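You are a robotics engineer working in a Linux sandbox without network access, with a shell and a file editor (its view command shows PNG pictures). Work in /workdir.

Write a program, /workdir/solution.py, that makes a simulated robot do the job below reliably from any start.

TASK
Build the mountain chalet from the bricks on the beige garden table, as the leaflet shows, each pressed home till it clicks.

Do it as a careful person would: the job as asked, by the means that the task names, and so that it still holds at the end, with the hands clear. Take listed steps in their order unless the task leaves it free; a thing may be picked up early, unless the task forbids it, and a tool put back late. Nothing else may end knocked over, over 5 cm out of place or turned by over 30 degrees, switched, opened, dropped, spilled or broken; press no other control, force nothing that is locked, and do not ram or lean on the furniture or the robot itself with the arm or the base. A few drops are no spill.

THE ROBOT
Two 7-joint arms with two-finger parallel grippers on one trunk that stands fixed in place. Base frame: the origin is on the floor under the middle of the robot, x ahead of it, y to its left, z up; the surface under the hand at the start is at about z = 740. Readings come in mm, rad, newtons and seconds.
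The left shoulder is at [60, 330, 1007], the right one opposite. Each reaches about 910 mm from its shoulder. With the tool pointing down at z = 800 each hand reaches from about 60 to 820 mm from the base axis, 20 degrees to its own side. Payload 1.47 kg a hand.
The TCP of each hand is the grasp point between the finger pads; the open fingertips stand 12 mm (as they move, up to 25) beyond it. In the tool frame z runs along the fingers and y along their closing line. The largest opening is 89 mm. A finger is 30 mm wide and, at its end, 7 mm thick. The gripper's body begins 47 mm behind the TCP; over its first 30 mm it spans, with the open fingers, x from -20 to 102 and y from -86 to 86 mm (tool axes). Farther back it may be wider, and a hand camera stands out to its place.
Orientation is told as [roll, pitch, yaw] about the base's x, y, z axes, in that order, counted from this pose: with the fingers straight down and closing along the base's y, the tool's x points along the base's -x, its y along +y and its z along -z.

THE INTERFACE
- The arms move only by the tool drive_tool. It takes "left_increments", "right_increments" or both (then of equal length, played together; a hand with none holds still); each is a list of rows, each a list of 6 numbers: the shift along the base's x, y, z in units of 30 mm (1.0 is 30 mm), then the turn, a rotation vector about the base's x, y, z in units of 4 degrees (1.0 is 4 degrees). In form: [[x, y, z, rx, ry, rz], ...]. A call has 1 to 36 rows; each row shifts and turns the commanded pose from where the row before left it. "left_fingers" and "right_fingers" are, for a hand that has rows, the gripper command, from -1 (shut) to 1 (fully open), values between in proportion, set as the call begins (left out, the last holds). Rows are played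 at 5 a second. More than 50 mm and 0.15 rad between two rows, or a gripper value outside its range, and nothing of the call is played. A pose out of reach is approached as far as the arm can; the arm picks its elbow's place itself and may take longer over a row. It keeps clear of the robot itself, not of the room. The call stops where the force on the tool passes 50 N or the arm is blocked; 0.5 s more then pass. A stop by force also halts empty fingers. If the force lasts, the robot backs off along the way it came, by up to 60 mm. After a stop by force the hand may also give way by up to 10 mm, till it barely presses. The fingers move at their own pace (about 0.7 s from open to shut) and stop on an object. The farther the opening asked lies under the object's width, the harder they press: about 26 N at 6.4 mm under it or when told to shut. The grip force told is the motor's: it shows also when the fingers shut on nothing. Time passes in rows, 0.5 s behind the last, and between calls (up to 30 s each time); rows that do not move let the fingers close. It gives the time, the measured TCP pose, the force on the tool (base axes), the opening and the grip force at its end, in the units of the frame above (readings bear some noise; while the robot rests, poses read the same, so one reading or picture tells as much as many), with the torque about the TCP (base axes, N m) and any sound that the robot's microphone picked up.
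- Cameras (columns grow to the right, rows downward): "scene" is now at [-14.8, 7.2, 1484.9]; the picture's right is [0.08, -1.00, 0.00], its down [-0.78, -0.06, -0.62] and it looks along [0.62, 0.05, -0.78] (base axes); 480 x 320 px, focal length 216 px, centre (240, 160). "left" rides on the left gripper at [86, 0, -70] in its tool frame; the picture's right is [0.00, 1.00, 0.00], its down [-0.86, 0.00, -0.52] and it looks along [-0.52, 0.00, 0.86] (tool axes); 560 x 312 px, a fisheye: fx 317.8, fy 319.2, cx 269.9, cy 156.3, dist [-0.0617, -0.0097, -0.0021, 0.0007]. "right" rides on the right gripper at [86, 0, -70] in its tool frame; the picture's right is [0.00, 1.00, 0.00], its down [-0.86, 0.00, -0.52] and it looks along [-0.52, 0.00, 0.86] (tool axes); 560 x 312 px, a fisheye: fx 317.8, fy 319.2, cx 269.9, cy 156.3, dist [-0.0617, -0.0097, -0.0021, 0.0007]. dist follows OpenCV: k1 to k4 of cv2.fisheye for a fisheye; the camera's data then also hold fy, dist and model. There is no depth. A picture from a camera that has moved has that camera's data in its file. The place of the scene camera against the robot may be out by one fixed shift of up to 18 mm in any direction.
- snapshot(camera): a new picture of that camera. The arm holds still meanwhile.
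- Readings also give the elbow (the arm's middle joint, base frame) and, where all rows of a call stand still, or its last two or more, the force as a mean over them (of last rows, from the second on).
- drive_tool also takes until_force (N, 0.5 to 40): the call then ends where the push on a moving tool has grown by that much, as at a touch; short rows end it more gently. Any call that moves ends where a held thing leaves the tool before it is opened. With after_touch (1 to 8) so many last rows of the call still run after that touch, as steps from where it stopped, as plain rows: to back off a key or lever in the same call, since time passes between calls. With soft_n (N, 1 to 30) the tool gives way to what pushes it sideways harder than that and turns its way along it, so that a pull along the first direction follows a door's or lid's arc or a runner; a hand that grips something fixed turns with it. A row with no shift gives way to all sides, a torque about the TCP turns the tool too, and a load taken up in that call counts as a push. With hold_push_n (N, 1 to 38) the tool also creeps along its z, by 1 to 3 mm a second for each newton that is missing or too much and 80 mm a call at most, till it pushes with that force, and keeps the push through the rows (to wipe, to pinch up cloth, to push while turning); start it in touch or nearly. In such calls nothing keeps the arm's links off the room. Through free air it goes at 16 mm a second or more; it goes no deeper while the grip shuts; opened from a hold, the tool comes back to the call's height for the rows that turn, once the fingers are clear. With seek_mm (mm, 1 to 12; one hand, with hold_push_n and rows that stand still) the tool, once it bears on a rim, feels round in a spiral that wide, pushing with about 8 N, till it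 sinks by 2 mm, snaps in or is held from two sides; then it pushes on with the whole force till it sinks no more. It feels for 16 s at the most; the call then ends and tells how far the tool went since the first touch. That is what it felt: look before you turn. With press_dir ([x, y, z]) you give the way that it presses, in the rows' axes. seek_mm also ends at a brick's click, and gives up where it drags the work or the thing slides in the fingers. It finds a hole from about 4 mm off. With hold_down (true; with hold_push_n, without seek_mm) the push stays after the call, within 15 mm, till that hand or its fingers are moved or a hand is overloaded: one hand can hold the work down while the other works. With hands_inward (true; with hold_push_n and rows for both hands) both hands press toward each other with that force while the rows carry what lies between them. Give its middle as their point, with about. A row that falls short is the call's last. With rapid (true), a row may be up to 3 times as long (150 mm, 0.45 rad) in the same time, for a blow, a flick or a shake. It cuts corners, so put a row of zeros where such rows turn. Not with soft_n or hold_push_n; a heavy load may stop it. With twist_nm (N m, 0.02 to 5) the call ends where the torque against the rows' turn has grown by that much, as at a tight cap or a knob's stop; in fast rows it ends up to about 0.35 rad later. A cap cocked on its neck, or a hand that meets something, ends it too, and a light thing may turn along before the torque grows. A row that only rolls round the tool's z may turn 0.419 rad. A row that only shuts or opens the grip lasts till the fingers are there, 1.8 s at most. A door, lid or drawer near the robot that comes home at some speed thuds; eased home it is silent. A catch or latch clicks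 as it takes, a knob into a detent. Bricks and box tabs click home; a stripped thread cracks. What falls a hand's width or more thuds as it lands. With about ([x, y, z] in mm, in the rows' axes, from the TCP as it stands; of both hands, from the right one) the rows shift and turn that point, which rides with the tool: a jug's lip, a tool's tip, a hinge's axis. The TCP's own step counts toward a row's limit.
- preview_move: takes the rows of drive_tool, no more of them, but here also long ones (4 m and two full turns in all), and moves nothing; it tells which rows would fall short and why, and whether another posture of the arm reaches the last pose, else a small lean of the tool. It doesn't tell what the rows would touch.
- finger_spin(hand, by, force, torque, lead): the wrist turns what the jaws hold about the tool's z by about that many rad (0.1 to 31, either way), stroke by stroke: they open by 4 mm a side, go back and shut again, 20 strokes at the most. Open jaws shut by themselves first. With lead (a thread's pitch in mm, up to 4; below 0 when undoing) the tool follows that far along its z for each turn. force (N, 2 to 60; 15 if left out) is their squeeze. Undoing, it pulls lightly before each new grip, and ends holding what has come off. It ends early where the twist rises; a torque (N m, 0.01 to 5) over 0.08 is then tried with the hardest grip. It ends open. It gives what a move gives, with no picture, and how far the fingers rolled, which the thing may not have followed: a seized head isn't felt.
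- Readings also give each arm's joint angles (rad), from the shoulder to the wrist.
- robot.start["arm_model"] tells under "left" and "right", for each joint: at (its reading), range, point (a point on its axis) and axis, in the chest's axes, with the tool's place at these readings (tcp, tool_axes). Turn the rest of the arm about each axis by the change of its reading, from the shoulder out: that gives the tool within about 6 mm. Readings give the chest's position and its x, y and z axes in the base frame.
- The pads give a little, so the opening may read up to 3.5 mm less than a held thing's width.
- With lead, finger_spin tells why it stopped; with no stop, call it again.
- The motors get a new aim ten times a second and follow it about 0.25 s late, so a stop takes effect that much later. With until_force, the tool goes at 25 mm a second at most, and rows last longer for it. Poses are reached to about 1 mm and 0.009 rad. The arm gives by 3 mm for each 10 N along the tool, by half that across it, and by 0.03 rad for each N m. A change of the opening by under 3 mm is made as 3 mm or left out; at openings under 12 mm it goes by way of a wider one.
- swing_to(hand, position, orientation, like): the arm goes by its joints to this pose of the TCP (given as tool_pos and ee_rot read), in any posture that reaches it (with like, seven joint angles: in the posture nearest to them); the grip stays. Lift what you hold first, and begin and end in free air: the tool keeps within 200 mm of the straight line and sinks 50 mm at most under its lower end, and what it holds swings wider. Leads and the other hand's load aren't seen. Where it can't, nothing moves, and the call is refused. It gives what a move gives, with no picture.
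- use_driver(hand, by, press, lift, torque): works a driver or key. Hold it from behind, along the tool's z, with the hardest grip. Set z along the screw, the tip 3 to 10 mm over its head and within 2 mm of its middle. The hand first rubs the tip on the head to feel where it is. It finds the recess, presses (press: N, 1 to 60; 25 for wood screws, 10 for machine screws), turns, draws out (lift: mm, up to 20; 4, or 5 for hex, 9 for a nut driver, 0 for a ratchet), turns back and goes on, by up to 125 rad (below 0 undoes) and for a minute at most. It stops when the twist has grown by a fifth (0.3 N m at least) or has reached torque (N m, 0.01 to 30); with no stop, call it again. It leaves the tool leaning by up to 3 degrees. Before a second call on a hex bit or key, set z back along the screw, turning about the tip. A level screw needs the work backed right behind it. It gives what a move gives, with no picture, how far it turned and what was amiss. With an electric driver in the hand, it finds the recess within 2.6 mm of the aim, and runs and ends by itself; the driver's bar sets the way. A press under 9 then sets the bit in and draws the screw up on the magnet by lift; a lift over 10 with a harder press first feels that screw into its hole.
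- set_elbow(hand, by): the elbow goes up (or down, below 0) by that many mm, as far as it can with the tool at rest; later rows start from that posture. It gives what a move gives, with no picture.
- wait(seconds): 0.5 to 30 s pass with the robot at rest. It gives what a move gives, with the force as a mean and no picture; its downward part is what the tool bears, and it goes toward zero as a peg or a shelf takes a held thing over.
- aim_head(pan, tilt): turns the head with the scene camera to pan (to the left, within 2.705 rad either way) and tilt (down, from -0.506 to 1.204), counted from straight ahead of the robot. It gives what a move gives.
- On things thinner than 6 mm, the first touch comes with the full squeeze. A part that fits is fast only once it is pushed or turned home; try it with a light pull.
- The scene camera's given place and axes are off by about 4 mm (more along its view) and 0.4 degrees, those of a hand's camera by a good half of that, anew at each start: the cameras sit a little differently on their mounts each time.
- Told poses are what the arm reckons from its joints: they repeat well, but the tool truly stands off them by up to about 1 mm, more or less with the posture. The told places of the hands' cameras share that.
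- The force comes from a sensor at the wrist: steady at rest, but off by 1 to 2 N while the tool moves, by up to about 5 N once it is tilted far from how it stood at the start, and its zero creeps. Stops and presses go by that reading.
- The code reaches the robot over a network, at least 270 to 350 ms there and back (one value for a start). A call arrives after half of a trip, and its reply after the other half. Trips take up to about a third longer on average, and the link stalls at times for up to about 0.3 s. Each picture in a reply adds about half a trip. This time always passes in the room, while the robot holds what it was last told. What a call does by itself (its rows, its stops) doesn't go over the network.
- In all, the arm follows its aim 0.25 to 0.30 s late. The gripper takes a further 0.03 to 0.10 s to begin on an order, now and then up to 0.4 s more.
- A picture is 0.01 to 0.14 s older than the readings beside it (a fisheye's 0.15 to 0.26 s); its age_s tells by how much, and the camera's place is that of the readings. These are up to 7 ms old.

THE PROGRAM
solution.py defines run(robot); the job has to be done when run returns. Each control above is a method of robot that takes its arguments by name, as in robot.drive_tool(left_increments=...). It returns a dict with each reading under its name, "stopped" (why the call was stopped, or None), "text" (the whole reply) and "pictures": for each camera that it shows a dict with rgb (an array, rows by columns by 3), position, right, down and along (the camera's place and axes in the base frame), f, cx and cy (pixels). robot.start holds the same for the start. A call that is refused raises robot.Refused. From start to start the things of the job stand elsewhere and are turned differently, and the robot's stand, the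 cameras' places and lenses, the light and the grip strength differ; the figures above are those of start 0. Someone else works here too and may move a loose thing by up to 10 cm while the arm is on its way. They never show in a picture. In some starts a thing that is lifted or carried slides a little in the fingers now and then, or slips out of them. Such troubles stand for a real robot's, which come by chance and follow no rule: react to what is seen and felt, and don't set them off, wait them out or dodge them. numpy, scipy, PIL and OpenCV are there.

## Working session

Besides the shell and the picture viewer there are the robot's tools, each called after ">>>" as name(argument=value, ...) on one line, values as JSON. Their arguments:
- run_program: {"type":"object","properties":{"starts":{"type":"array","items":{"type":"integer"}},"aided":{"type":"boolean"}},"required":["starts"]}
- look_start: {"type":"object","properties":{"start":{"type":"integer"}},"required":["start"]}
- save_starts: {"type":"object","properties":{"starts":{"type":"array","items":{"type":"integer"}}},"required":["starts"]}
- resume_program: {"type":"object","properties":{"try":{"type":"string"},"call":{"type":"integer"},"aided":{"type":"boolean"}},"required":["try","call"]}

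Start 0 reads:
t: 0.0
left_tool_pos: [538.9, 315.1, 1017.2]
left_ee_rot: [0.0, -0.002, 0.002]
left_ft_force: [0.0, 0.0, 0.0]
left_ft_torque: [0.0, 0.0, 0.0]
left_opening: 88.8
left_grip_force: 0.0
left_joint angles: [1.798, -0.67, -1.4, 1.85, -0.663, 1.456, -2.608]
left_elbow: [149.8, 488.8, 1241.9]
right_tool_pos: [439.8, -143.3, 1034.4]
right_ee_rot: [0.002, 0.0, 0.0]
right_ft_force: [0.0, 0.0, 0.0]
right_ft_torque: [0.0, 0.0, 0.0]
right_opening: 88.8
right_grip_force: 0.0
right_joint angles: [1.454, -0.312, -0.876, 2.042, -0.246, 1.312, -2.475]
right_elbow: [93.0, -392.0, 1296.0]
chest position: [0.0, -0.1, 1006.9]
chest axes: [[1.0, 0.0, 0.0], [0.0, 1.0, 0.0], [0.0, 0.0, 1.0]]
head pan, tilt: [0.082, 0.901]
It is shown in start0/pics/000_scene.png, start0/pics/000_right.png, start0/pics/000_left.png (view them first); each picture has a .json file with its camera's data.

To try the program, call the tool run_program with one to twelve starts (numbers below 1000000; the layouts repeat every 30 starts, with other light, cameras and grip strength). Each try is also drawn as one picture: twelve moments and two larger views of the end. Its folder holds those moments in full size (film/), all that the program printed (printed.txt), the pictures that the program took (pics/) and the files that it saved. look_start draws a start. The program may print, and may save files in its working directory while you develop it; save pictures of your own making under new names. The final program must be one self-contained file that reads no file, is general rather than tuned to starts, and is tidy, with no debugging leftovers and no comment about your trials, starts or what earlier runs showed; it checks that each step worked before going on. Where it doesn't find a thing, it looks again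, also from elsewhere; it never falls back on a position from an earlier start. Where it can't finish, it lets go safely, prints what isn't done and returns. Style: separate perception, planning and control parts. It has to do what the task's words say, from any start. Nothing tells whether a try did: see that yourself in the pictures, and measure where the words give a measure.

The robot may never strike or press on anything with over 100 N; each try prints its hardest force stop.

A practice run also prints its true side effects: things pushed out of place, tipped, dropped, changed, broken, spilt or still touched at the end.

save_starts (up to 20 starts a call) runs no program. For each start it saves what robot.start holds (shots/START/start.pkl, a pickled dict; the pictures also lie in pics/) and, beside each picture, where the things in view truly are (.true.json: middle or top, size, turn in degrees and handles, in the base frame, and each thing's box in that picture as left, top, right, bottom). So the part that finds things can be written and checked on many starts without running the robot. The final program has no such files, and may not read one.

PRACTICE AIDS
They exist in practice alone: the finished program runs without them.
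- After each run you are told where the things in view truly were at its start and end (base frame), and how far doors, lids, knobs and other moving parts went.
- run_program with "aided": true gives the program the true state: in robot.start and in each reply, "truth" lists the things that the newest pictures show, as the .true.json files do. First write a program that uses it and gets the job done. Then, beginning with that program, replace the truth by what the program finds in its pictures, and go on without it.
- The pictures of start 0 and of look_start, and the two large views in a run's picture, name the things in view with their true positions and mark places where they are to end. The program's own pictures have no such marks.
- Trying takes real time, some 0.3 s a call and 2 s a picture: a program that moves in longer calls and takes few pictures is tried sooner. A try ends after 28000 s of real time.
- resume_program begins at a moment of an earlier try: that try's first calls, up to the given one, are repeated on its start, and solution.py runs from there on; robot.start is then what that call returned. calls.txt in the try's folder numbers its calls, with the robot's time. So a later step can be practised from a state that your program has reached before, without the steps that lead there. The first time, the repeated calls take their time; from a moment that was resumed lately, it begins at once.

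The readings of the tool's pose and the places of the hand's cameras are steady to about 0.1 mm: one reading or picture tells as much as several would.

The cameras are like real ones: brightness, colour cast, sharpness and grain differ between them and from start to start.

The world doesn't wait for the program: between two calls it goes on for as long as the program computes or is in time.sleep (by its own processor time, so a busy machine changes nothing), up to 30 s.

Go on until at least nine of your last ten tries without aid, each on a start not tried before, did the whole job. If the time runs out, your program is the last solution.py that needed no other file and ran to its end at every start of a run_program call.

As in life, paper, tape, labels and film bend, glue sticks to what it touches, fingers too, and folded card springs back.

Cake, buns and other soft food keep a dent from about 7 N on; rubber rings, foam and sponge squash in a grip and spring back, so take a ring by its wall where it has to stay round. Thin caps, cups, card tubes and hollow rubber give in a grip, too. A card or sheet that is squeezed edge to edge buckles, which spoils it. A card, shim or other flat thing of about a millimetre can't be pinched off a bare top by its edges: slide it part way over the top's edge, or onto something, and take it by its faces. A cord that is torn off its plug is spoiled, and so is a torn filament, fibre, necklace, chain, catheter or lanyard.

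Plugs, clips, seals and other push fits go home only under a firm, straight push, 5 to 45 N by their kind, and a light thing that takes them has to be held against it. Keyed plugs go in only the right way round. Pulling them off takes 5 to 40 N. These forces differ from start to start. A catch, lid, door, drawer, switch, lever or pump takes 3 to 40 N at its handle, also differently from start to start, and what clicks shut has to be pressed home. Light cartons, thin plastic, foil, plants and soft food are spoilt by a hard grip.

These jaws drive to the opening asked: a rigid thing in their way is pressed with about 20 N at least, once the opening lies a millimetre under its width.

```bash
cd /workdir; ls -laR . | head -50; cat start0/pics/*.json; nproc; free -g; python3 -V
```

```text
.:
total 16
drwxr-xr-x  4 agent agent 4096 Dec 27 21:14 .
drwxr-xr-x 22 root  root  4096 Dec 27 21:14 ..
drwxr-xr-x  2 agent agent 4096 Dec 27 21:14 pics
drwxr-xr-x  3 agent agent 4096 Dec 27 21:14 start0

./pics:
total 8
drwxr-xr-x 2 agent agent 4096 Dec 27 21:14 .
drwxr-xr-x 4 agent agent 4096 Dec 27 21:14 ..

./start0:
total 12
drwxr-xr-x 3 agent agent 4096 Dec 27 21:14 .
drwxr-xr-x 4 agent agent 4096 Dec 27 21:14 ..
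drwxr-xr-x 2 agent agent 4096 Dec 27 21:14 pics

./start0/pics:
total 768
drwxr-xr-x 2 agent agent   4096 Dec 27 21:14 .
drwxr-xr-x 3 agent agent   4096 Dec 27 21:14 ..
-rw-r--r-- 1 agent agent    271 Jan  1  1970 000_left.json
-rw-r--r-- 1 agent agent 241839 Jan  1  1970 000_left.png
-rw-r--r-- 1 agent agent    271 Jan  1  1970 000_right.json
-rw-r--r-- 1 agent agent 248138 Jan  1  1970 000_right.png
-rw-r--r-- 1 agent agent    193 Jan  1  1970 000_scene.json
-rw-r--r-- 1 agent agent 267098 Jan  1  1970 000_scene.png
{"position": [452.6, 314.9, 1087.9], "right": [-0.0017, 1.0, -0.001], "down": [0.8552, 0.0019, 0.5183], "along": [0.5183, 0.0001, -0.8552], "f": 317.8, "cx": 269.9, "cy": 156.3, "fy": 319.2, "dist": [-0.0617, -0.0097, -0.0021, 0.0007], "model": "fisheye", "age_s": 0.215}{"position": [353.9, -143.5, 1104.2], "right": [-0.0002, 1.0, 0.0004], "down": [0.856, -0.0001, 0.5171], "along": [0.5171, 0.0004, -0.856], "f": 317.8, "cx": 269.9, "cy": 156.3, "fy": 319.2, "dist": [-0.0617, -0.0097, -0.0021, 0.0007], "model": "fisheye", "age_s": 0.213}{"position": [-14.8, 7.2, 1484.9], "right": [0.0826, -0.9966, 0.0], "down": [-0.7812, -0.0648, -0.621], "along": [0.6188, 0.0513, -0.7838], "f": 215.5, "cx": 240.0, "cy": 160.0, "age_s": 0.025}2
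               total        used        free      shared  buff/cache   available
Mem:               3           0           3           0           0           3
Swap:              0           0           0
Python 3.13.15
```

View /workdir/start0/pics/000_scene.png

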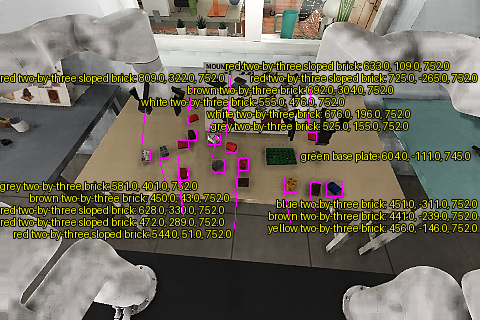

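View /workdir/start0/pics/000_right.png

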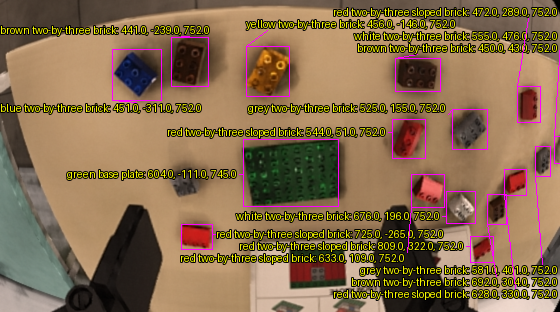

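View /workdir/start0/pics/000_left.png

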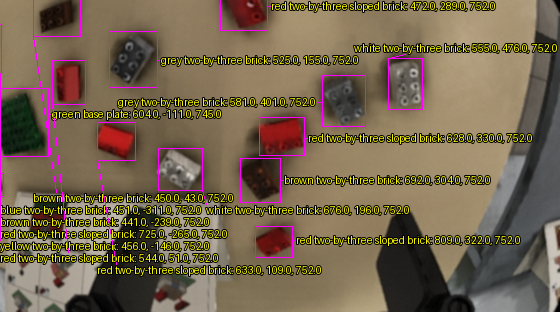

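>>> save_starts(starts=[0,1,2,3,4,5,6,7,8,9,10,11,12,13,14,15,16,17,18,19])

```text
shots/0: start.pkl, pics/000_scene.true.json, pics/000_right.true.json, pics/000_left.true.json
shots/1: start.pkl, pics/000_scene.true.json, pics/000_right.true.json, pics/000_left.true.json
shots/2: start.pkl, pics/000_scene.true.json, pics/000_right.true.json, pics/000_left.true.json
shots/3: start.pkl, pics/000_scene.true.json, pics/000_right.true.json, pics/000_left.true.json
shots/4: start.pkl, pics/000_scene.true.json, pics/000_right.true.json, pics/000_left.true.json
shots/5: start.pkl, pics/000_scene.true.json, pics/000_right.true.json, pics/000_left.true.json
shots/6: start.pkl, pics/000_scene.true.json, pics/000_right.true.json, pics/000_left.true.json
shots/7: start.pkl, pics/000_scene.true.json, pics/000_right.true.json, pics/000_left.true.json
shots/8: start.pkl, pics/000_scene.true.json, pics/000_right.true.json, pics/000_left.true.json
shots/9: start.pkl, pics/000_scene.true.json, pics/000_right.true.json, pics/000_left.true.json
shots/10: start.pkl, pics/000_scene.true.json, pics/000_right.true.json, pics/000_left.true.json
shots/11: start.pkl, pics/000_scene.true.json, pics/000_right.true.json, pics/000_left.true.json
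shots/12: start.pkl, pics/000_scene.true.json, pics/000_right.true.json, pics/000_left.true.json
shots/13: start.pkl, pics/000_scene.true.json, pics/000_right.true.json, pics/000_left.true.json
shots/14: start.pkl, pics/000_scene.true.json, pics/000_right.true.json, pics/000_left.true.json
shots/15: start.pkl, pics/000_scene.true.json, pics/000_right.true.json, pics/000_left.true.json
shots/16: start.pkl, pics/000_scene.true.json, pics/000_right.true.json, pics/000_left.true.json
shots/17: start.pkl, pics/000_scene.true.json, pics/000_right.true.json, pics/000_left.true.json
shots/18: start.pkl, pics/000_scene.true.json, pics/000_right.true.json, pics/000_left.true.json
shots/19: start.pkl, pics/000_scene.true.json, pics/000_right.true.json, pics/000_left.true.json
```

>>> look_start(start=1)

```text
t: 0.0
left_tool_pos: [382.3, 261.2, 1084.1]
left_ee_rot: [0.004, 0.0, -0.002]
left_ft_force: [0.0, 0.0, 0.0]
left_ft_torque: [0.0, 0.0, 0.0]
left_opening: 88.7
left_grip_force: 0.1
left_joint angles: [0.887, -0.588, -0.485, 2.166, -0.265, 1.515, -2.651]
left_elbow: [1.1, 442.1, 1276.0]
right_tool_pos: [446.9, -119.0, 983.9]
right_ee_rot: [0.0, -0.002, 0.002]
right_ft_force: [0.0, 0.0, 0.0]
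right_ft_torque: [0.0, 0.0, 0.0]
right_opening: 88.7
right_grip_force: 0.0
right_joint angles: [0.642, -0.108, -0.136, 2.112, -0.017, 1.134, -2.63]
right_elbow: [80.0, -324.0, 1304.1]
chest position: [0.1, 0.1, 1007.1]
chest axes: [[1.0, 0.0, 0.0], [0.0, 1.0, 0.0], [0.0, 0.0, 1.0]]
head pan, tilt: [-0.026, 0.857]
pictures: runs/002_start1/pics/000_scene.png, runs/002_start1/pics/000_right.png, runs/002_start1/pics/000_left.png
```

```bash
cd /workdir; ls; ls shots/0 shots/0/pics; cat shots/0/pics/000_scene.true.json; echo; cat shots/1/pics/000_scene.true.json; python3 -c "
import pickle
d=pickle.load(open('shots/0/start.pkl','rb'))
for k,v in d.items():
    if k=='pictures':
        for c,p in v.items(): print(c,{a:(b if a!='rgb' else b.shape) for a,b in p.items()})
    else: print(k,repr(v))
"; pip list 2>/dev/null
```

```text
pics
runs
shots
start0
shots/0:
pics
start.pkl

shots/0/pics:
000_left.json
000_left.png
000_left.true.json
000_right.json
000_right.png
000_right.true.json
000_scene.json
000_scene.png
000_scene.true.json
{"time_s": 0.0, "things": [{"name": "green base plate", "centre": [604.0, -111.0, 745.0], "size": [128.0, 96.0, 11.0], "yaw": 97.0, "tilt": 0, "foot_top_z": [740.0, 751.0], "box": [265, 147, 297, 165]}, {"name": "grey two-by-three brick", "centre": [581.0, 401.0, 752.0], "size": [48.0, 32.0, 23.0], "yaw": 31.0, "tilt": 0, "foot_top_z": [740.0, 763.0], "box": [159, 145, 169, 158]}, {"name": "brown two-by-three brick", "centre": [450.0, 43.0, 752.0], "size": [48.0, 32.0, 23.0], "yaw": -89.0, "tilt": 0, "foot_top_z": [740.0, 763.0], "box": [236, 177, 249, 187]}, {"name": "grey two-by-three brick", "centre": [525.0, 155.0, 752.0], "size": [48.0, 32.0, 23.0], "yaw": 139.0, "tilt": 0, "foot_top_z": [740.0, 763.0], "box": [211, 159, 224, 172]}, {"name":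 "white two-by-three brick", "centre": [555.0, 476.0, 752.0], "size": [48.0, 32.0, 23.0], "yaw": -164.0, "tilt": 0, "foot_top_z": [740.0, 763.0], "box": [141, 149, 150, 161]}, {"name": "blue two-by-three brick", "centre": [451.0, -311.0, 752.0], "size": [48.0, 32.0, 23.0], "yaw": 43.0, "tilt": 0, "foot_top_z": [740.0, 763.0], "box": [326, 181, 342, 196]}, {"name": "white two-by-three brick", "centre": [676.0, 196.0, 752.0], "size": [48.0, 32.0, 23.0], "yaw": -126.0, "tilt": 0, "foot_top_z": [740.0, 763.0], "box": [207, 133, 220, 144]}, {"name": "brown two-by-three brick", "centre": [692.0, 304.0, 752.0], "size": [48.0, 32.0, 23.0], "yaw": 30.0, "tilt": 0, "foot_top_z": [740.0, 763.0], "box": [187, 129, 196, 140]}, {"name": "brown two-by-three brick", "centre": [441.0, -239.0, 752.0], "size": [48.0, 32.0, 23.0], "yaw": 164.0, "tilt": 0, "foot_top_z": [740.0, 763.0], "box": [310, 182, 321, 197]}, {"name": "red two-by-three sloped brick", "centre": [725.0, -265.0, 752.0], "size": [32.0, 48.0, 23.0], "yaw": 173.0, "tilt": 0, "foot_top_z": [740.0, 763.0], "box": [307, 132, 316, 141]}, {"name": "red two-by-three sloped brick", "centre": [628.0, 330.0, 752.0], "size": [32.0, 48.0, 23.0], "yaw": -166.0, "tilt": 0, "foot_top_z": [740.0, 763.0], "box": [177, 140, 188, 149]}, {"name": "yellow two-by-three brick", "centre": [456.0, -146.0, 752.0], "size": [48.0, 32.0, 23.0], "yaw": 154.0, "tilt": 0, "foot_top_z": [740.0, 763.0], "box": [284, 177, 297, 192]}, {"name": "red two-by-three sloped brick", "centre": [472.0, 289.0, 752.0], "size": [32.0, 48.0, 23.0], "yaw": -69.0, "tilt": 0, "foot_top_z": [740.0, 763.0], "box": [178, 167, 188, 180]}, {"name": "red two-by-three sloped brick", "centre": [809.0, 322.0, 752.0], "size": [32.0, 48.0, 23.0], "yaw": -143.0, "tilt": 0, "foot_top_z":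 [740.0, 763.0], "box": [187, 113, 199, 123]}, {"name": "red two-by-three sloped brick", "centre": [544.0, 51.0, 752.0], "size": [32.0, 48.0, 23.0], "yaw": 79.0, "tilt": 0, "foot_top_z": [740.0, 763.0], "box": [238, 158, 248, 170]}, {"name": "red two-by-three sloped brick", "centre": [633.0, 109.0, 752.0], "size": [32.0, 48.0, 23.0], "yaw": 158.0, "tilt": 0, "foot_top_z": [740.0, 763.0], "box": [225, 141, 237, 152]}]}
{"time_s": 0.0, "things": [{"name": "green base plate", "centre": [553.0, -91.0, 745.0], "size": [128.0, 96.0, 11.0], "yaw": -103.0, "tilt": 0, "foot_top_z": [740.0, 751.0], "box": [237, 164, 274, 190]}, {"name": "grey two-by-three brick", "centre": [675.0, -83.0, 752.0], "size": [48.0, 32.0, 23.0], "yaw": 78.0, "tilt": 0, "foot_top_z": [740.0, 763.0], "box": [246, 146, 252, 156]}, {"name": "brown two-by-three brick", "centre": [537.0, -444.0, 752.0], "size": [48.0, 32.0, 23.0], "yaw": -14.0, "tilt": 0, "foot_top_z": [740.0, 763.0], "box": [344, 170, 356, 184]}, {"name": "grey two-by-three brick", "centre": [643.0, 330.0, 752.0], "size": [48.0, 32.0, 23.0], "yaw": -145.0, "tilt": 0, "foot_top_z": [740.0, 763.0], "box": [143, 153, 156, 166]}, {"name": "white two-by-three brick", "centre": [685.0, 259.0, 752.0], "size": [48.0, 32.0, 23.0], "yaw": -35.0, "tilt": 0, "foot_top_z": [740.0, 763.0], "box": [161, 145, 176, 158]}, {"name": "blue two-by-three brick", "centre": [671.0, -3.0, 752.0], "size": [48.0, 32.0, 23.0], "yaw": -119.0, "tilt": 0, "foot_top_z": [740.0, 763.0], "box": [226, 147, 239, 159]}, {"name": "white two-by-three brick", "centre": [645.0, 126.0, 752.0], "size": [48.0, 32.0, 23.0], "yaw": -98.0, "tilt": 0, "foot_top_z": [740.0, 763.0], "box": [194, 153, 207, 163]}, {"name": "brown two-by-three brick", "centre": [601.0, 205.0, 752.0], "size": [48.0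, 32.0, 23.0], "yaw": -53.0, "tilt": 0, "foot_top_z": [740.0, 763.0], "box": [172, 160, 187, 174]}, {"name": "brown two-by-three brick", "centre": [710.0, -251.0, 752.0], "size": [48.0, 32.0, 23.0], "yaw": -57.0, "tilt": 0, "foot_top_z": [740.0, 763.0]}, {"name": "red two-by-three sloped brick", "centre": [570.0, -205.0, 752.0], "size": [32.0, 48.0, 23.0], "yaw": 81.0, "tilt": 0, "foot_top_z": [740.0, 763.0], "box": [281, 165, 290, 178]}, {"name": "red two-by-three sloped brick", "centre": [541.0, 49.0, 752.0], "size": [32.0, 48.0, 23.0], "yaw": -91.0, "tilt": 0, "foot_top_z": [740.0, 763.0], "box": [214, 172, 223, 185]}, {"name": "yellow two-by-three brick", "centre": [646.0, -445.0, 752.0], "size": [48.0, 32.0, 23.0], "yaw": -82.0, "tilt": 0, "foot_top_z": [740.0, 763.0], "box": [334, 150, 349, 160]}, {"name": "red two-by-three sloped brick", "centre": [586.0, 131.0, 752.0], "size": [32.0, 48.0, 23.0], "yaw": -5.0, "tilt": 0, "foot_top_z": [740.0, 763.0], "box": [191, 166, 205, 174]}, {"name": "red two-by-three sloped brick", "centre": [477.0, 254.0, 752.0], "size": [32.0, 48.0, 23.0], "yaw": 165.0, "tilt": 0, "foot_top_z": [740.0, 763.0], "box": [152, 188, 169, 200]}, {"name": "red two-by-three sloped brick", "centre": [757.0, -139.0, 752.0], "size": [32.0, 48.0, 23.0], "yaw": -112.0, "tilt": 0, "foot_top_z": [740.0, 763.0]}, {"name": "red two-by-three sloped brick", "centre": [768.0, 252.0, 752.0], "size": [32.0, 48.0, 23.0], "yaw": -147.0, "tilt": 0, "foot_top_z": [740.0, 763.0], "box": [167, 132, 180, 143]}]}stopped None
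text 't: 0.0\nleft_tool_pos: [538.9, 315.1, 1017.2]\nleft_ee_rot: [0.0, -0.002, 0.002]\nleft_ft_force: [0.0, 0.0, 0.0]\nleft_ft_torque: [0.0, 0.0, 0.0]\nleft_opening: 88.8\nleft_grip_force: 0.0\nleft_joint angles: [1.798, -0.67, -1.4, 1.85, -0.663, 1.456, -2.608]\nleft_elbow: [149.8, 488.8, 1241.9]\nright_tool_pos: [439.8, -143.3, 1034.4]\nright_ee_rot: [0.002, 0.0, 0.0]\nright_ft_force: [0.0, 0.0, 0.0]\nright_ft_torque: [0.0, 0.0, 0.0]\nright_opening: 88.8\nright_grip_force: 0.0\nright_joint angles: [1.454, -0.312, -0.876, 2.042, -0.246, 1.312, -2.475]\nright_elbow: [93.0, -392.0, 1296.0]\nchest position: [0.0, -0.1, 1006.9]\nchest axes: [[1.0, 0.0, 0.0], [0.0, 1.0, 0.0], [0.0, 0.0, 1.0]]\nhead pan, tilt: [0.082, 0.901]'
t 0.0
left_tool_pos [538.9, 315.1, 1017.2]
left_ee_rot [0.0, -0.002, 0.002]
left_ft_force [0.0, 0.0, 0.0]
left_ft_torque [0.0, 0.0, 0.0]
left_opening 88.8
left_grip_force 0.0
left_joint angles [1.798, -0.67, -1.4, 1.85, -0.663, 1.456, -2.608]
left_elbow [149.8, 488.8, 1241.9]
right_tool_pos [439.8, -143.3, 1034.4]
right_ee_rot [0.002, 0.0, 0.0]
right_ft_force [0.0, 0.0, 0.0]
right_ft_torque [0.0, 0.0, 0.0]
right_opening 88.8
right_grip_force 0.0
right_joint angles [1.454, -0.312, -0.876, 2.042, -0.246, 1.312, -2.475]
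right_elbow [93.0, -392.0, 1296.0]
chest position [0.0, -0.1, 1006.9]
chest axes [[1.0, 0.0, 0.0], [0.0, 1.0, 0.0], [0.0, 0.0, 1.0]]
head pan, tilt [0.082, 0.901]
scene {'position': array([ -14.8,    7.2, 1484.9]), 'right': array([ 0.0826, -0.9966,  0.    ]), 'down': array([-0.7812, -0.0648, -0.621 ]), 'along': array([ 0.6188,  0.0513, -0.7838]), 'f': 215.5, 'cx': 240.0, 'cy': 160.0, 'age_s': 0.025, 'rgb': (320, 480, 3)}
right {'position': array([ 353.9, -143.5, 1104.2]), 'right': array([-2.e-04,  1.e+00,  4.e-04]), 'down': array([ 8.560e-01, -1.000e-04,  5.171e-01]), 'along': array([ 5.171e-01,  4.000e-04, -8.560e-01]), 'f': 317.8, 'cx': 269.9, 'cy': 156.3, 'fy': 319.2, 'dist': array([-0.0617, -0.0097, -0.0021,  0.0007]), 'model': 'fisheye', 'age_s': 0.213, 'rgb': (312, 560, 3)}
left {'position': array([ 452.6,  314.9, 1087.9]), 'right': array([-0.0017,  1.    , -0.001 ]), 'down': array([0.8552, 0.0019, 0.5183]), 'along': array([ 5.183e-01,  1.000e-04, -8.552e-01]), 'f': 317.8, 'cx': 269.9, 'cy': 156.3, 'fy': 319.2, 'dist': array([-0.0617, -0.0097, -0.0021,  0.0007]), 'model': 'fisheye', 'age_s': 0.215, 'rgb': (312, 560, 3)}
arm_model {'left': {'at': [1.79717, -0.66933, -1.39975, 1.84935, -0.6634, 1.4556, -2.60822], 'range': [[-3.05433, 3.05433], [-2.02458, 2.05949], [-3.05433, 3.05433], [-0.05236, 3.15905], [-3.05433, 3.05433], [-1.65806, 3.10669], [-3.05433, 3.05433]], 'point': [[60.0, 330.0, 0.0], [60.0, 330.0, 0.0], [100.8, 507.2, 229.8], [149.6, 488.7, 235.3], [473.1, 353.7, 256.9], [473.1, 353.7, 256.9], [538.7, 315.2, 160.0]], 'axis': [[0.0, 0.0, -1.0], [0.9745, -0.2244, 0.0], [-0.1392, -0.6047, -0.7842], [0.3392, 0.7149, -0.6115], [-0.8562, 0.5039, 0.1141], [0.5073, 0.8618, 0.0004], [-0.001, 0.0001, 1.0]], 'slides': [False, False, False, False, False, False, False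], 'tcp': [538.8, 315.1, 10.2], 'tool_axes': [[-1.0, -0.0015, -0.001], [-0.0015, 1.0, -0.0001], [0.001, -0.0001, -1.0]]}, 'right': {'at': [1.45456, -0.31241, -0.87598, 2.04134, -0.24574, 1.31179, -2.47453], 'range': [[-3.05433, 3.05433], [-2.02458, 2.05949], [-3.05433, 3.05433], [-0.05236, 3.15905], [-3.05433, 3.05433], [-1.65806, 3.10669], [-3.05433, 3.05433]], 'point': [[60.0, -330.0, 0.0], [60.0, -330.0, 0.0], [49.6, -419.5, 278.8], [93.3, -392.4, 289.1], [380.2, -190.4, 274.1], [380.2, -190.4, 274.1], [439.8, -143.3, 177.1]], 'axis': [[0.0, 0.0, 1.0], [-0.9933, 0.116, 0.0], [-0.0356, -0.3053, 0.9516], [-0.5511, 0.8003, 0.2362], [0.7592, 0.5984, -0.2561], [-0.6188, 0.7856, 0.0011], [-0.0006, 0.0009, -1.0]], 'slides': [False, False, False, False, False, False, False], 'tcp': [439.7, -143.1, 27.3], 'tool_axes': [[-1.0, -0.0001, 0.0006], [-0.0001, 1.0, 0.0009], [-0.0006, 0.0009, -1.0]]}}
```

View /workdir/runs/002_start1/pics/000_scene.png

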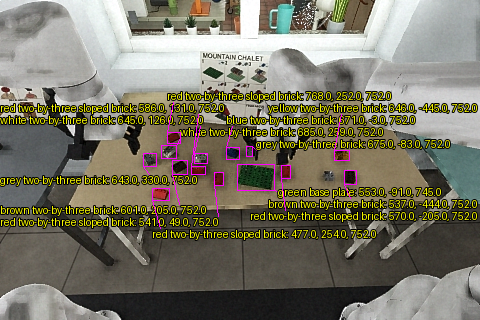

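```bash
cd /workdir; mkdir -p v; python3 -c "
from PIL import Image
import numpy as np
ims=[Image.open(f'shots/{i}/pics/000_scene.png').convert('RGB') for i in range(20)]
W=Image.new('RGB',(480*4,320*3))
for i in range(12): W.paste(ims[i],((i%4)*480,(i//4)*320))
W.save('v/scenes.png')
ims[1].resize((1440,960),Image.LANCZOS).save('v/s1.png')
"; python3 -c "import cv2,scipy,numpy;print(cv2.__version__,scipy.__version__,numpy.__version__)"; python3 -c "import torch" ; python3 -c "import sklearn"; python3 -c "import matplotlib"; python3 -c "import mujoco"; which gcc g++
```

```text
4.12.0 1.16.1 2.3.5Traceback (most recent call last):
  File "<string>", line 1, in <module>
    import torch
ModuleNotFoundError: No module named 'torch'
Traceback (most recent call last):
  File "<string>", line 1, in <module>
    import sklearn
ModuleNotFoundError: No module named 'sklearn'
Traceback (most recent call last):
  File "<string>", line 1, in <module>
    import matplotlib
ModuleNotFoundError: No module named 'matplotlib'
which: no gcc in (/usr/local/sbin:/usr/local/bin:/usr/sbin:/usr/bin:/sbin:/bin)
which: no g++ in (/usr/local/sbin:/usr/local/bin:/usr/sbin:/usr/bin:/sbin:/bin)
```

View /workdir/v/scenes.png

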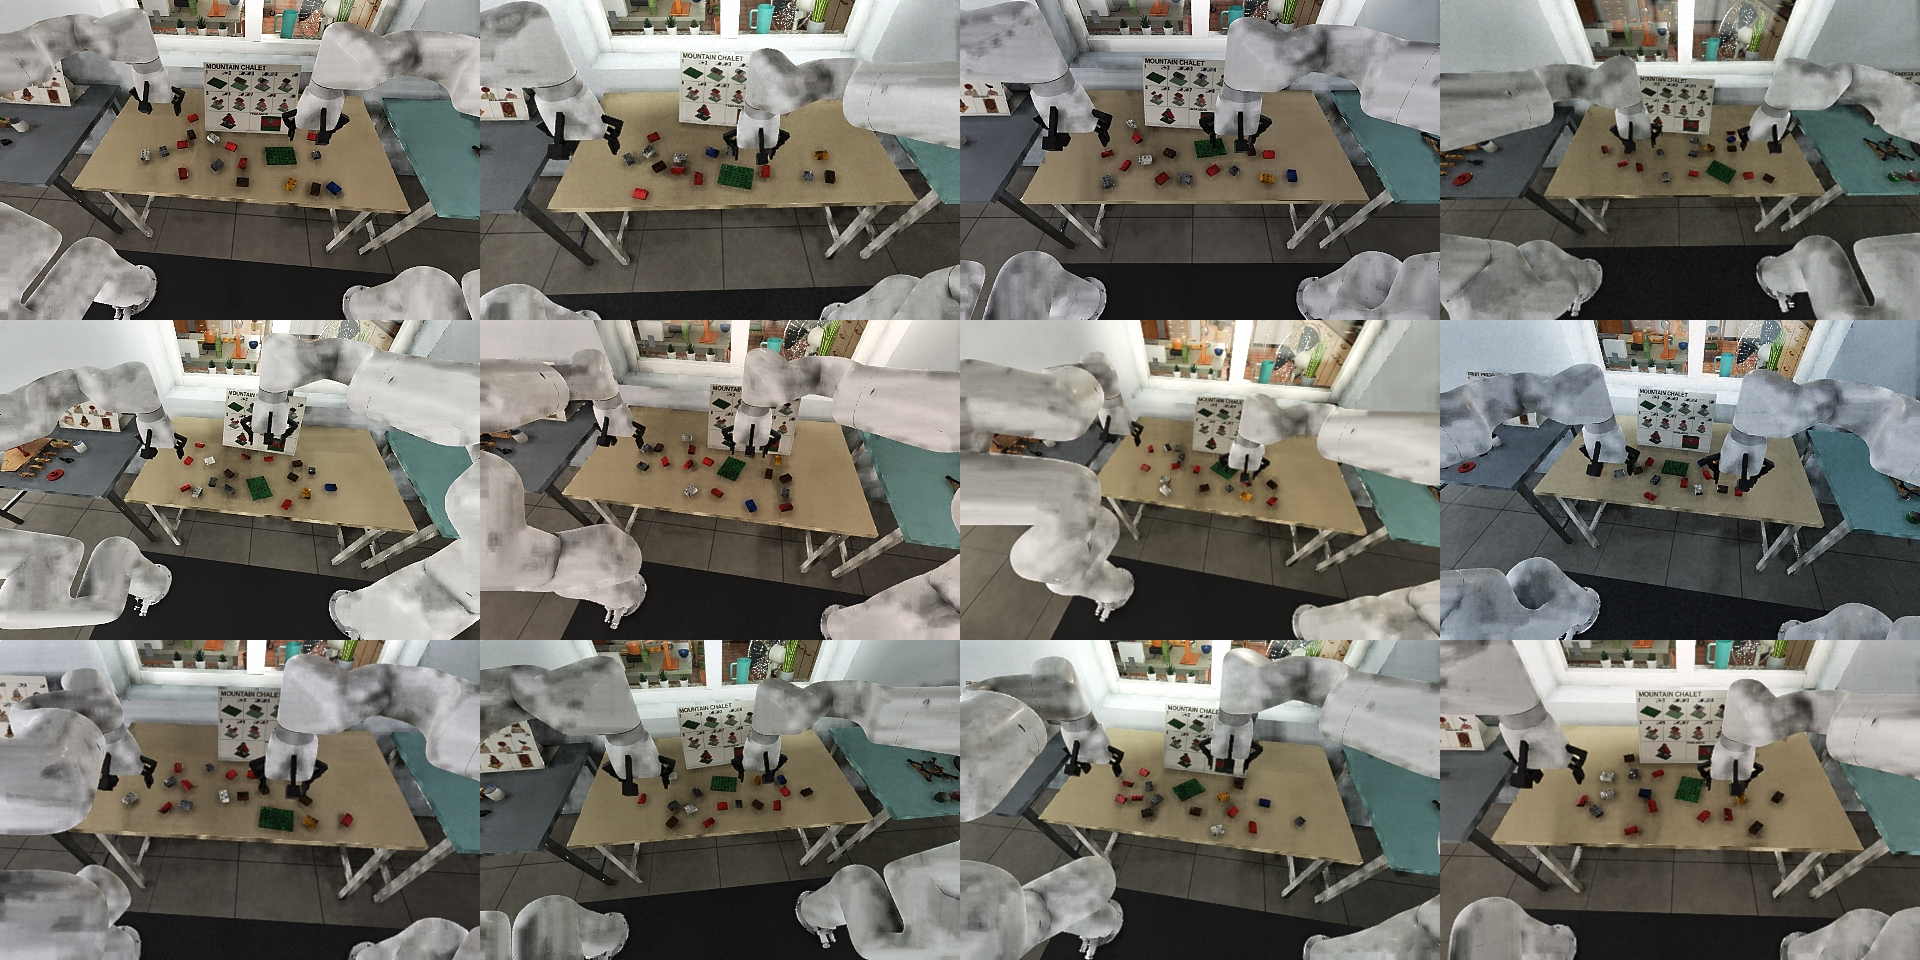

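View /workdir/v/s1.png

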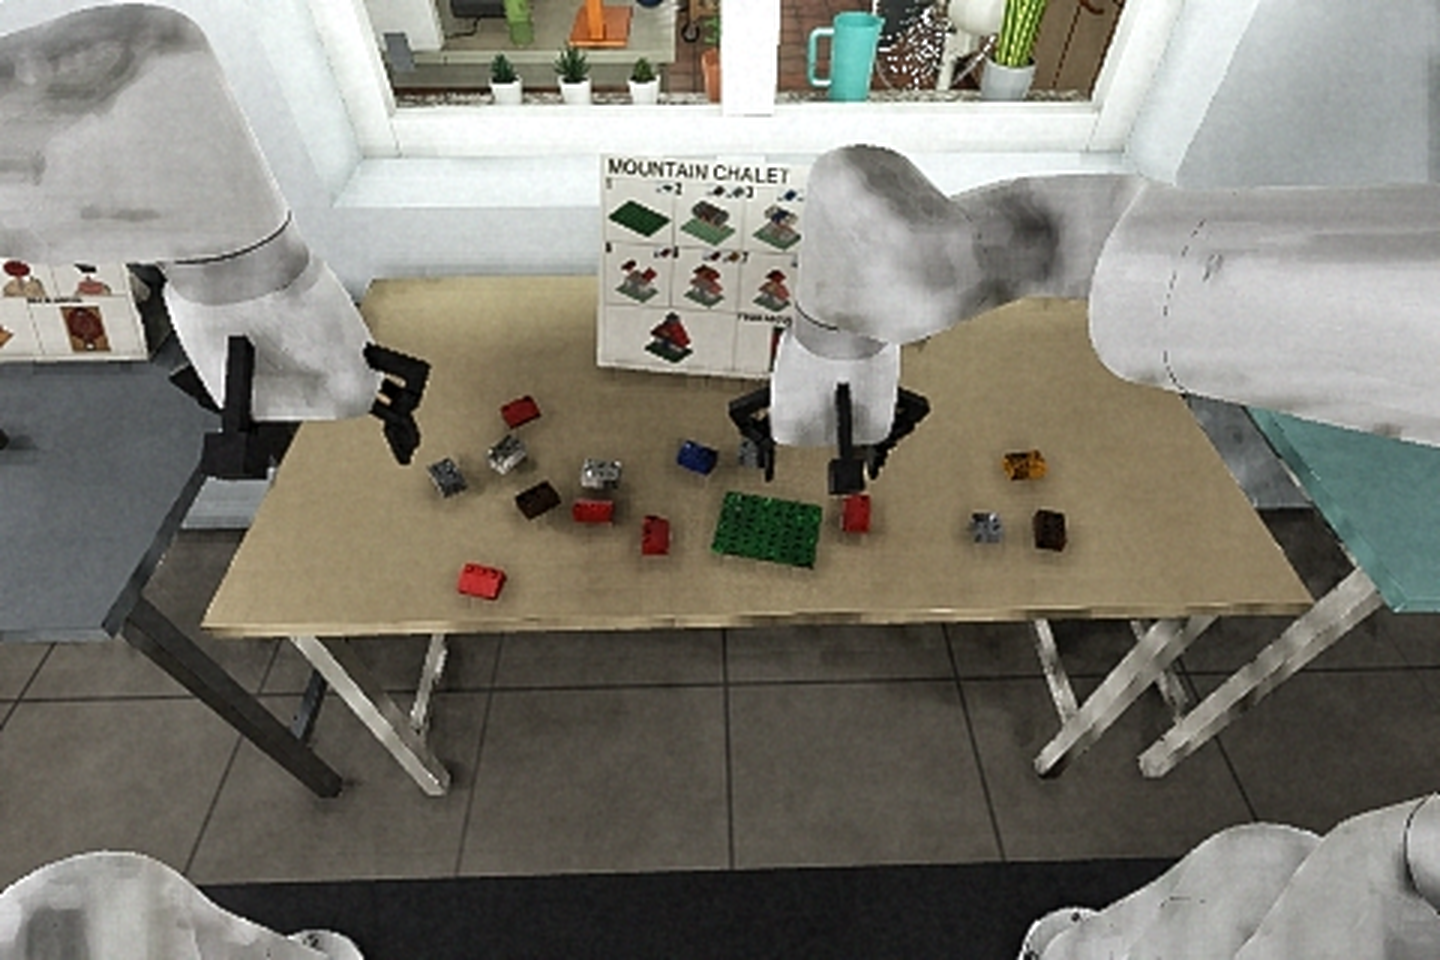

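>>> save_starts(starts=[20,21,22,23,24,25,26,27,28,29])

```text
shots/20: start.pkl, pics/000_scene.true.json, pics/000_right.true.json, pics/000_left.true.json
shots/21: start.pkl, pics/000_scene.true.json, pics/000_right.true.json, pics/000_left.true.json
shots/22: start.pkl, pics/000_scene.true.json, pics/000_right.true.json, pics/000_left.true.json
shots/23: start.pkl, pics/000_scene.true.json, pics/000_right.true.json, pics/000_left.true.json
shots/24: start.pkl, pics/000_scene.true.json, pics/000_right.true.json, pics/000_left.true.json
shots/25: start.pkl, pics/000_scene.true.json, pics/000_right.true.json, pics/000_left.true.json
shots/26: start.pkl, pics/000_scene.true.json, pics/000_right.true.json, pics/000_left.true.json
shots/27: start.pkl, pics/000_scene.true.json, pics/000_right.true.json, pics/000_left.true.json
shots/28: start.pkl, pics/000_scene.true.json, pics/000_right.true.json, pics/000_left.true.json
shots/29: start.pkl, pics/000_scene.true.json, pics/000_right.true.json, pics/000_left.true.json
```

```bash
cd /workdir; python3 -c "
import json,collections,pickle
for s in range(30):
    th={}
    for c in ['scene','left','right']:
        for t in json.load(open(f'shots/{s}/pics/000_{c}.true.json'))['things']:
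            th[(t['name'],tuple(t['centre']))]=t
    cnt=collections.Counter(k[0].replace('two-by-three','23').replace(' brick','') for k in th)
    p=[t for t in th.values() if 'plate' in t['name']][0]
    xs=[k[1][0] for k in th]; ys=[k[1][1] for k in th]
    print(s,p['centre'],p['yaw'],min(xs),max(xs),min(ys),max(ys),dict(sorted(cnt.items())))
    for t in th.values():
        if 'two-by-three' not in t['name'] and 'plate' not in t['name']: print('    ',t)
"
```

```text
0 [604.0, -111.0, 745.0] 97.0 441.0 809.0 -311.0 476.0 {'blue 23': 1, 'brown 23': 3, 'green base plate': 1, 'grey 23': 2, 'red 23 sloped': 6, 'white 23': 2, 'yellow 23': 1}
1 [553.0, -91.0, 745.0] -103.0 477.0 768.0 -445.0 330.0 {'blue 23': 1, 'brown 23': 3, 'green base plate': 1, 'grey 23': 2, 'red 23 sloped': 6, 'white 23': 2, 'yellow 23': 1}
2 [639.0, -41.0, 745.0] 100.0 457.0 784.0 -361.0 401.0 {'blue 23': 1, 'brown 23': 3, 'green base plate': 1, 'grey 23': 2, 'red 23 sloped': 6, 'white 23': 2, 'yellow 23': 1}
3 [505.0, -211.0, 745.0] -126.0 459.0 789.0 -432.0 404.0 {'blue 23': 1, 'brown 23': 3, 'green base plate': 1, 'grey 23': 2, 'red 23 sloped': 6, 'white 23': 2, 'yellow 23': 1}
4 [522.0, -9.0, 745.0] -157.0 440.0 791.0 -354.0 384.0 {'blue 23': 1, 'brown 23': 3, 'green base plate': 1, 'grey 23': 2, 'red 23 sloped': 6, 'white 23': 2, 'yellow 23': 1}
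5 [633.0, 57.0, 745.0] 160.0 435.0 808.0 -193.0 505.0 {'blue 23': 1, 'brown 23': 3, 'green base plate': 1, 'grey 23': 2, 'red 23 sloped': 6, 'white 23': 2, 'yellow 23': 1}
6 [695.0, 4.0, 745.0] 58.0 496.0 816.0 -245.0 456.0 {'blue 23': 1, 'brown 23': 3, 'green base plate': 1, 'grey 23': 2, 'red 23 sloped': 6, 'white 23': 2, 'yellow 23': 1}
7 [719.0, 129.0, 745.0] -94.0 523.0 858.0 -273.0 520.0 {'blue 23': 1, 'brown 23': 3, 'green base plate': 1, 'grey 23': 2, 'red 23 sloped': 6, 'white 23': 2, 'yellow 23': 1}
8 [518.0, -104.0, 745.0] 84.0 507.0 770.0 -367.0 478.0 {'blue 23': 1, 'brown 23': 3, 'green base plate': 1, 'grey 23': 2, 'red 23 sloped': 6, 'white 23': 2, 'yellow 23': 1}
9 [652.0, -95.0, 745.0] -101.0 432.0 806.0 -484.0 300.0 {'blue 23': 1, 'brown 23': 3, 'green base plate': 1, 'grey 23': 2, 'red 23 sloped': 6, 'white 23': 2, 'yellow 23': 1}
10 [634.0, 167.0, 745.0] 130.0 431.0 708.0 -180.0 531.0 {'blue 23': 1, 'brown 23': 3, 'green base plate': 1, 'grey 23': 2, 'red 23 sloped': 6, 'white 23': 2, 'yellow 23': 1}
11 [639.0, -30.0, 745.0] -12.0 435.0 813.0 -381.0 394.0 {'blue 23': 1, 'brown 23': 3, 'green base plate': 1, 'grey 23': 2, 'red 23 sloped': 6, 'white 23': 2, 'yellow 23': 1}
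12 [619.0, 119.0, 745.0] -88.0 430.0 688.0 -245.0 555.0 {'blue 23': 1, 'brown 23': 3, 'green base plate': 1, 'grey 23': 2, 'red 23 sloped': 6, 'white 23': 2, 'yellow 23': 1}
13 [634.0, -18.0, 745.0] 9.0 491.0 822.0 -538.0 393.0 {'blue 23': 1, 'brown 23': 3, 'green base plate': 1, 'grey 23': 2, 'red 23 sloped': 6, 'white 23': 2, 'yellow 23': 1}
14 [602.0, 88.0, 745.0] -2.0 446.0 767.0 -273.0 454.0 {'blue 23': 1, 'brown 23': 3, 'green base plate': 1, 'grey 23': 2, 'red 23 sloped': 6, 'white 23': 2, 'yellow 23': 1}
15 [677.0, 64.0, 745.0] 1.0 493.0 775.0 -320.0 584.0 {'blue 23': 1, 'brown 23': 3, 'green base plate': 1, 'grey 23': 2, 'red 23 sloped': 6, 'white 23': 2, 'yellow 23': 1}
16 [655.0, 21.0, 745.0] 145.0 422.0 738.0 -261.0 487.0 {'blue 23': 1, 'brown 23': 3, 'green base plate': 1, 'grey 23': 2, 'red 23 sloped': 6, 'white 23': 2, 'yellow 23': 1}
17 [670.0, 147.0, 745.0] 1.0 450.0 734.0 -330.0 486.0 {'blue 23': 1, 'brown 23': 3, 'green base plate': 1, 'grey 23': 2, 'red 23 sloped': 6, 'white 23': 2, 'yellow 23': 1}
18 [605.0, -15.0, 745.0] -156.0 440.0 799.0 -328.0 519.0 {'blue 23': 1, 'brown 23': 3, 'green base plate': 1, 'grey 23': 2, 'red 23 sloped': 6, 'white 23': 2, 'yellow 23': 1}
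19 [642.0, -84.0, 745.0] -1.0 425.0 795.0 -397.0 297.0 {'blue 23': 1, 'brown 23': 3, 'green base plate': 1, 'grey 23': 2, 'red 23 sloped': 6, 'white 23': 2, 'yellow 23': 1}
20 [518.0, 38.0, 745.0] -145.0 447.0 760.0 -296.0 538.0 {'blue 23': 1, 'brown 23': 3, 'green base plate': 1, 'grey 23': 2, 'red 23 sloped': 6, 'white 23': 2, 'yellow 23': 1}
21 [574.0, -20.0, 745.0] -131.0 513.0 766.0 -464.0 373.0 {'blue 23': 1, 'brown 23': 3, 'green base plate': 1, 'grey 23': 2, 'red 23 sloped': 6, 'white 23': 2, 'yellow 23': 1}
22 [585.0, -91.0, 745.0] 82.0 430.0 714.0 -396.0 408.0 {'blue 23': 1, 'brown 23': 3, 'green base plate': 1, 'grey 23': 2, 'red 23 sloped': 6, 'white 23': 2, 'yellow 23': 1}
23 [669.0, 69.0, 745.0] -88.0 491.0 760.0 -273.0 459.0 {'blue 23': 1, 'brown 23': 3, 'green base plate': 1, 'grey 23': 2, 'red 23 sloped': 6, 'white 23': 2, 'yellow 23': 1}
24 [727.0, 18.0, 745.0] -70.0 506.0 898.0 -298.0 457.0 {'blue 23': 1, 'brown 23': 3, 'green base plate': 1, 'grey 23': 2, 'red 23 sloped': 6, 'white 23': 2, 'yellow 23': 1}
25 [673.0, 56.0, 745.0] 180.0 449.0 742.0 -230.0 512.0 {'blue 23': 1, 'brown 23': 3, 'green base plate': 1, 'grey 23': 2, 'red 23 sloped': 6, 'white 23': 2, 'yellow 23': 1}
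26 [688.0, 125.0, 745.0] 87.0 438.0 876.0 -243.0 501.0 {'blue 23': 1, 'brown 23': 3, 'green base plate': 1, 'grey 23': 2, 'red 23 sloped': 6, 'white 23': 2, 'yellow 23': 1}
27 [500.0, -147.0, 745.0] -151.0 436.0 714.0 -399.0 377.0 {'blue 23': 1, 'brown 23': 3, 'green base plate': 1, 'grey 23': 2, 'red 23 sloped': 6, 'white 23': 2, 'yellow 23': 1}
28 [584.0, 148.0, 745.0] 86.0 430.0 738.0 -382.0 416.0 {'blue 23': 1, 'brown 23': 3, 'green base plate': 1, 'grey 23': 2, 'red 23 sloped': 6, 'white 23': 2, 'yellow 23': 1}
29 [698.0, -24.0, 745.0] 66.0 494.0 738.0 -293.0 550.0 {'blue 23': 1, 'brown 23': 3, 'green base plate': 1, 'grey 23': 2, 'red 23 sloped': 6, 'white 23': 2, 'yellow 23': 1}
```

```bash
cd /workdir; mkdir -p dev; cat > dev/explore_lib.py <<'EOF'
import numpy as np, pickle, time
from scipy.spatial.transform import Rotation as Rot
R0 = np.diag([-1.0, 1.0, -1.0])
def rpy2R(rpy): return Rot.from_euler('xyz', rpy).as_matrix() @ R0
class Arm:
    def __init__(s, robot, hand):
        s.r=robot; s.h=hand; s.last=robot.start
        s.p=np.array(robot.start[hand+'_tool_pos'],float); s.R=rpy2R(robot.start[hand+'_ee_rot'])
    def rows(s,p,R,step=40,astep=0.12):
        d=np.array(p,float)-s.p; rv=Rot.from_matrix(R@s.R.T).as_rotvec()
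        n=max(1,int(np.ceil(max(np.linalg.norm(d)/step,np.linalg.norm(rv)/astep))))
        return [list(d/n/30)+list(np.degrees(rv)/n/4)]*n
    def go(s,p,R=None,fingers=None,step=40,**kw):
        R=s.R if R is None else R
        rows=s.rows(p,R,step)
        for i in range(0,len(rows),36):
            a={s.h+'_increments':rows[i:i+36]}
            if fingers is not None: a[s.h+'_fingers']=fingers
            o=s.r.drive_tool(**a,**kw)
        s.p=np.array(p,float); s.R=R; s.last=o
        print(s.h,'go',np.round(p,1),'->',o[s.h+'_tool_pos'],o[s.h+'_ee_rot'],o['stopped'],o['t'],list(o['pictures']))
        return o
EOF
python3 - <<'EOF'
import numpy as np, json
c=json.load(open('/workdir/shots/0/pics/000_scene.json'))
P=np.array(c['position']);r,d,a=[np.array(c[k]) for k in('right','down','along')]
for u,v in [(205,132),(293,135),(76,186),(410,208),(126,95),(372,95)]:
    ray=a+r*(u-c['cx'])/c['f']+d*(v-c['cy'])/c['f']; print(u,v,P+ray*(740-P[2])/ray[2])
for u,v in [(204,63),(295,63)]:
    ray=a+r*(u-c['cx'])/c['f']+d*(v-c['cy'])/c['f']
    for z in (950,1000,1050): print(u,v,P+ray*(z-P[2])/ray[2])
EOF
```

```text
205 132 [734.0973244  241.94903261 740.        ]
293 135 [ 748.92016933 -187.76016065  740.        ]
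76 186 [385.6915926  702.82177211 740.        ]
410 208 [ 397.14977085 -598.10535412  740.        ]
126 95 [997.6456602  754.04506068 740.        ]
372 95 [1115.39586102 -666.65530426  740.        ]
204 63 [999.92304782 269.14899891 950.        ]
204 63 [ 905.07138883  244.66320728 1000.        ]
204 63 [ 810.21972985  220.17741564 1050.        ]
295 63 [1036.92092252 -177.24424479  950.        ]
295 63 [ 938.61087181 -160.00324228 1000.        ]
295 63 [ 840.3008211  -142.76223978 1050.        ]
```

```bash
cd /workdir; cat dev/explore_lib.py > solution.py; cat >> solution.py <<'EOF'
def run(robot):
    A=Arm(robot,'right'); L=Arm(robot,'left')
    L.go([450,480,1017])
    R=Rot.from_euler('y',-36,degrees=True).as_matrix()@R0
    n=np.array([-0.92,0,0.38]); off=R@np.array([86,0,-70.])
    pics=[]
    def shot(c,d):
        A.go(np.array(c)+n*d-off,R)
        o=robot.snapshot(camera='right'); print(o['text'][:300]); pics.append(o['pictures']['right'])
    shot([800,30,890],330)
    for c in [(835,-110,965),(835,30,965),(835,170,965),(800,170,885),(800,30,885),(800,-110,885),(770,-90,815),(770,30,815),(770,130,815)]:
        shot(c,190)
    print(A.last['text'])
    pickle.dump(pics,open('leaf.pkl','wb'))
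EOF
```

```text
(no output)
```

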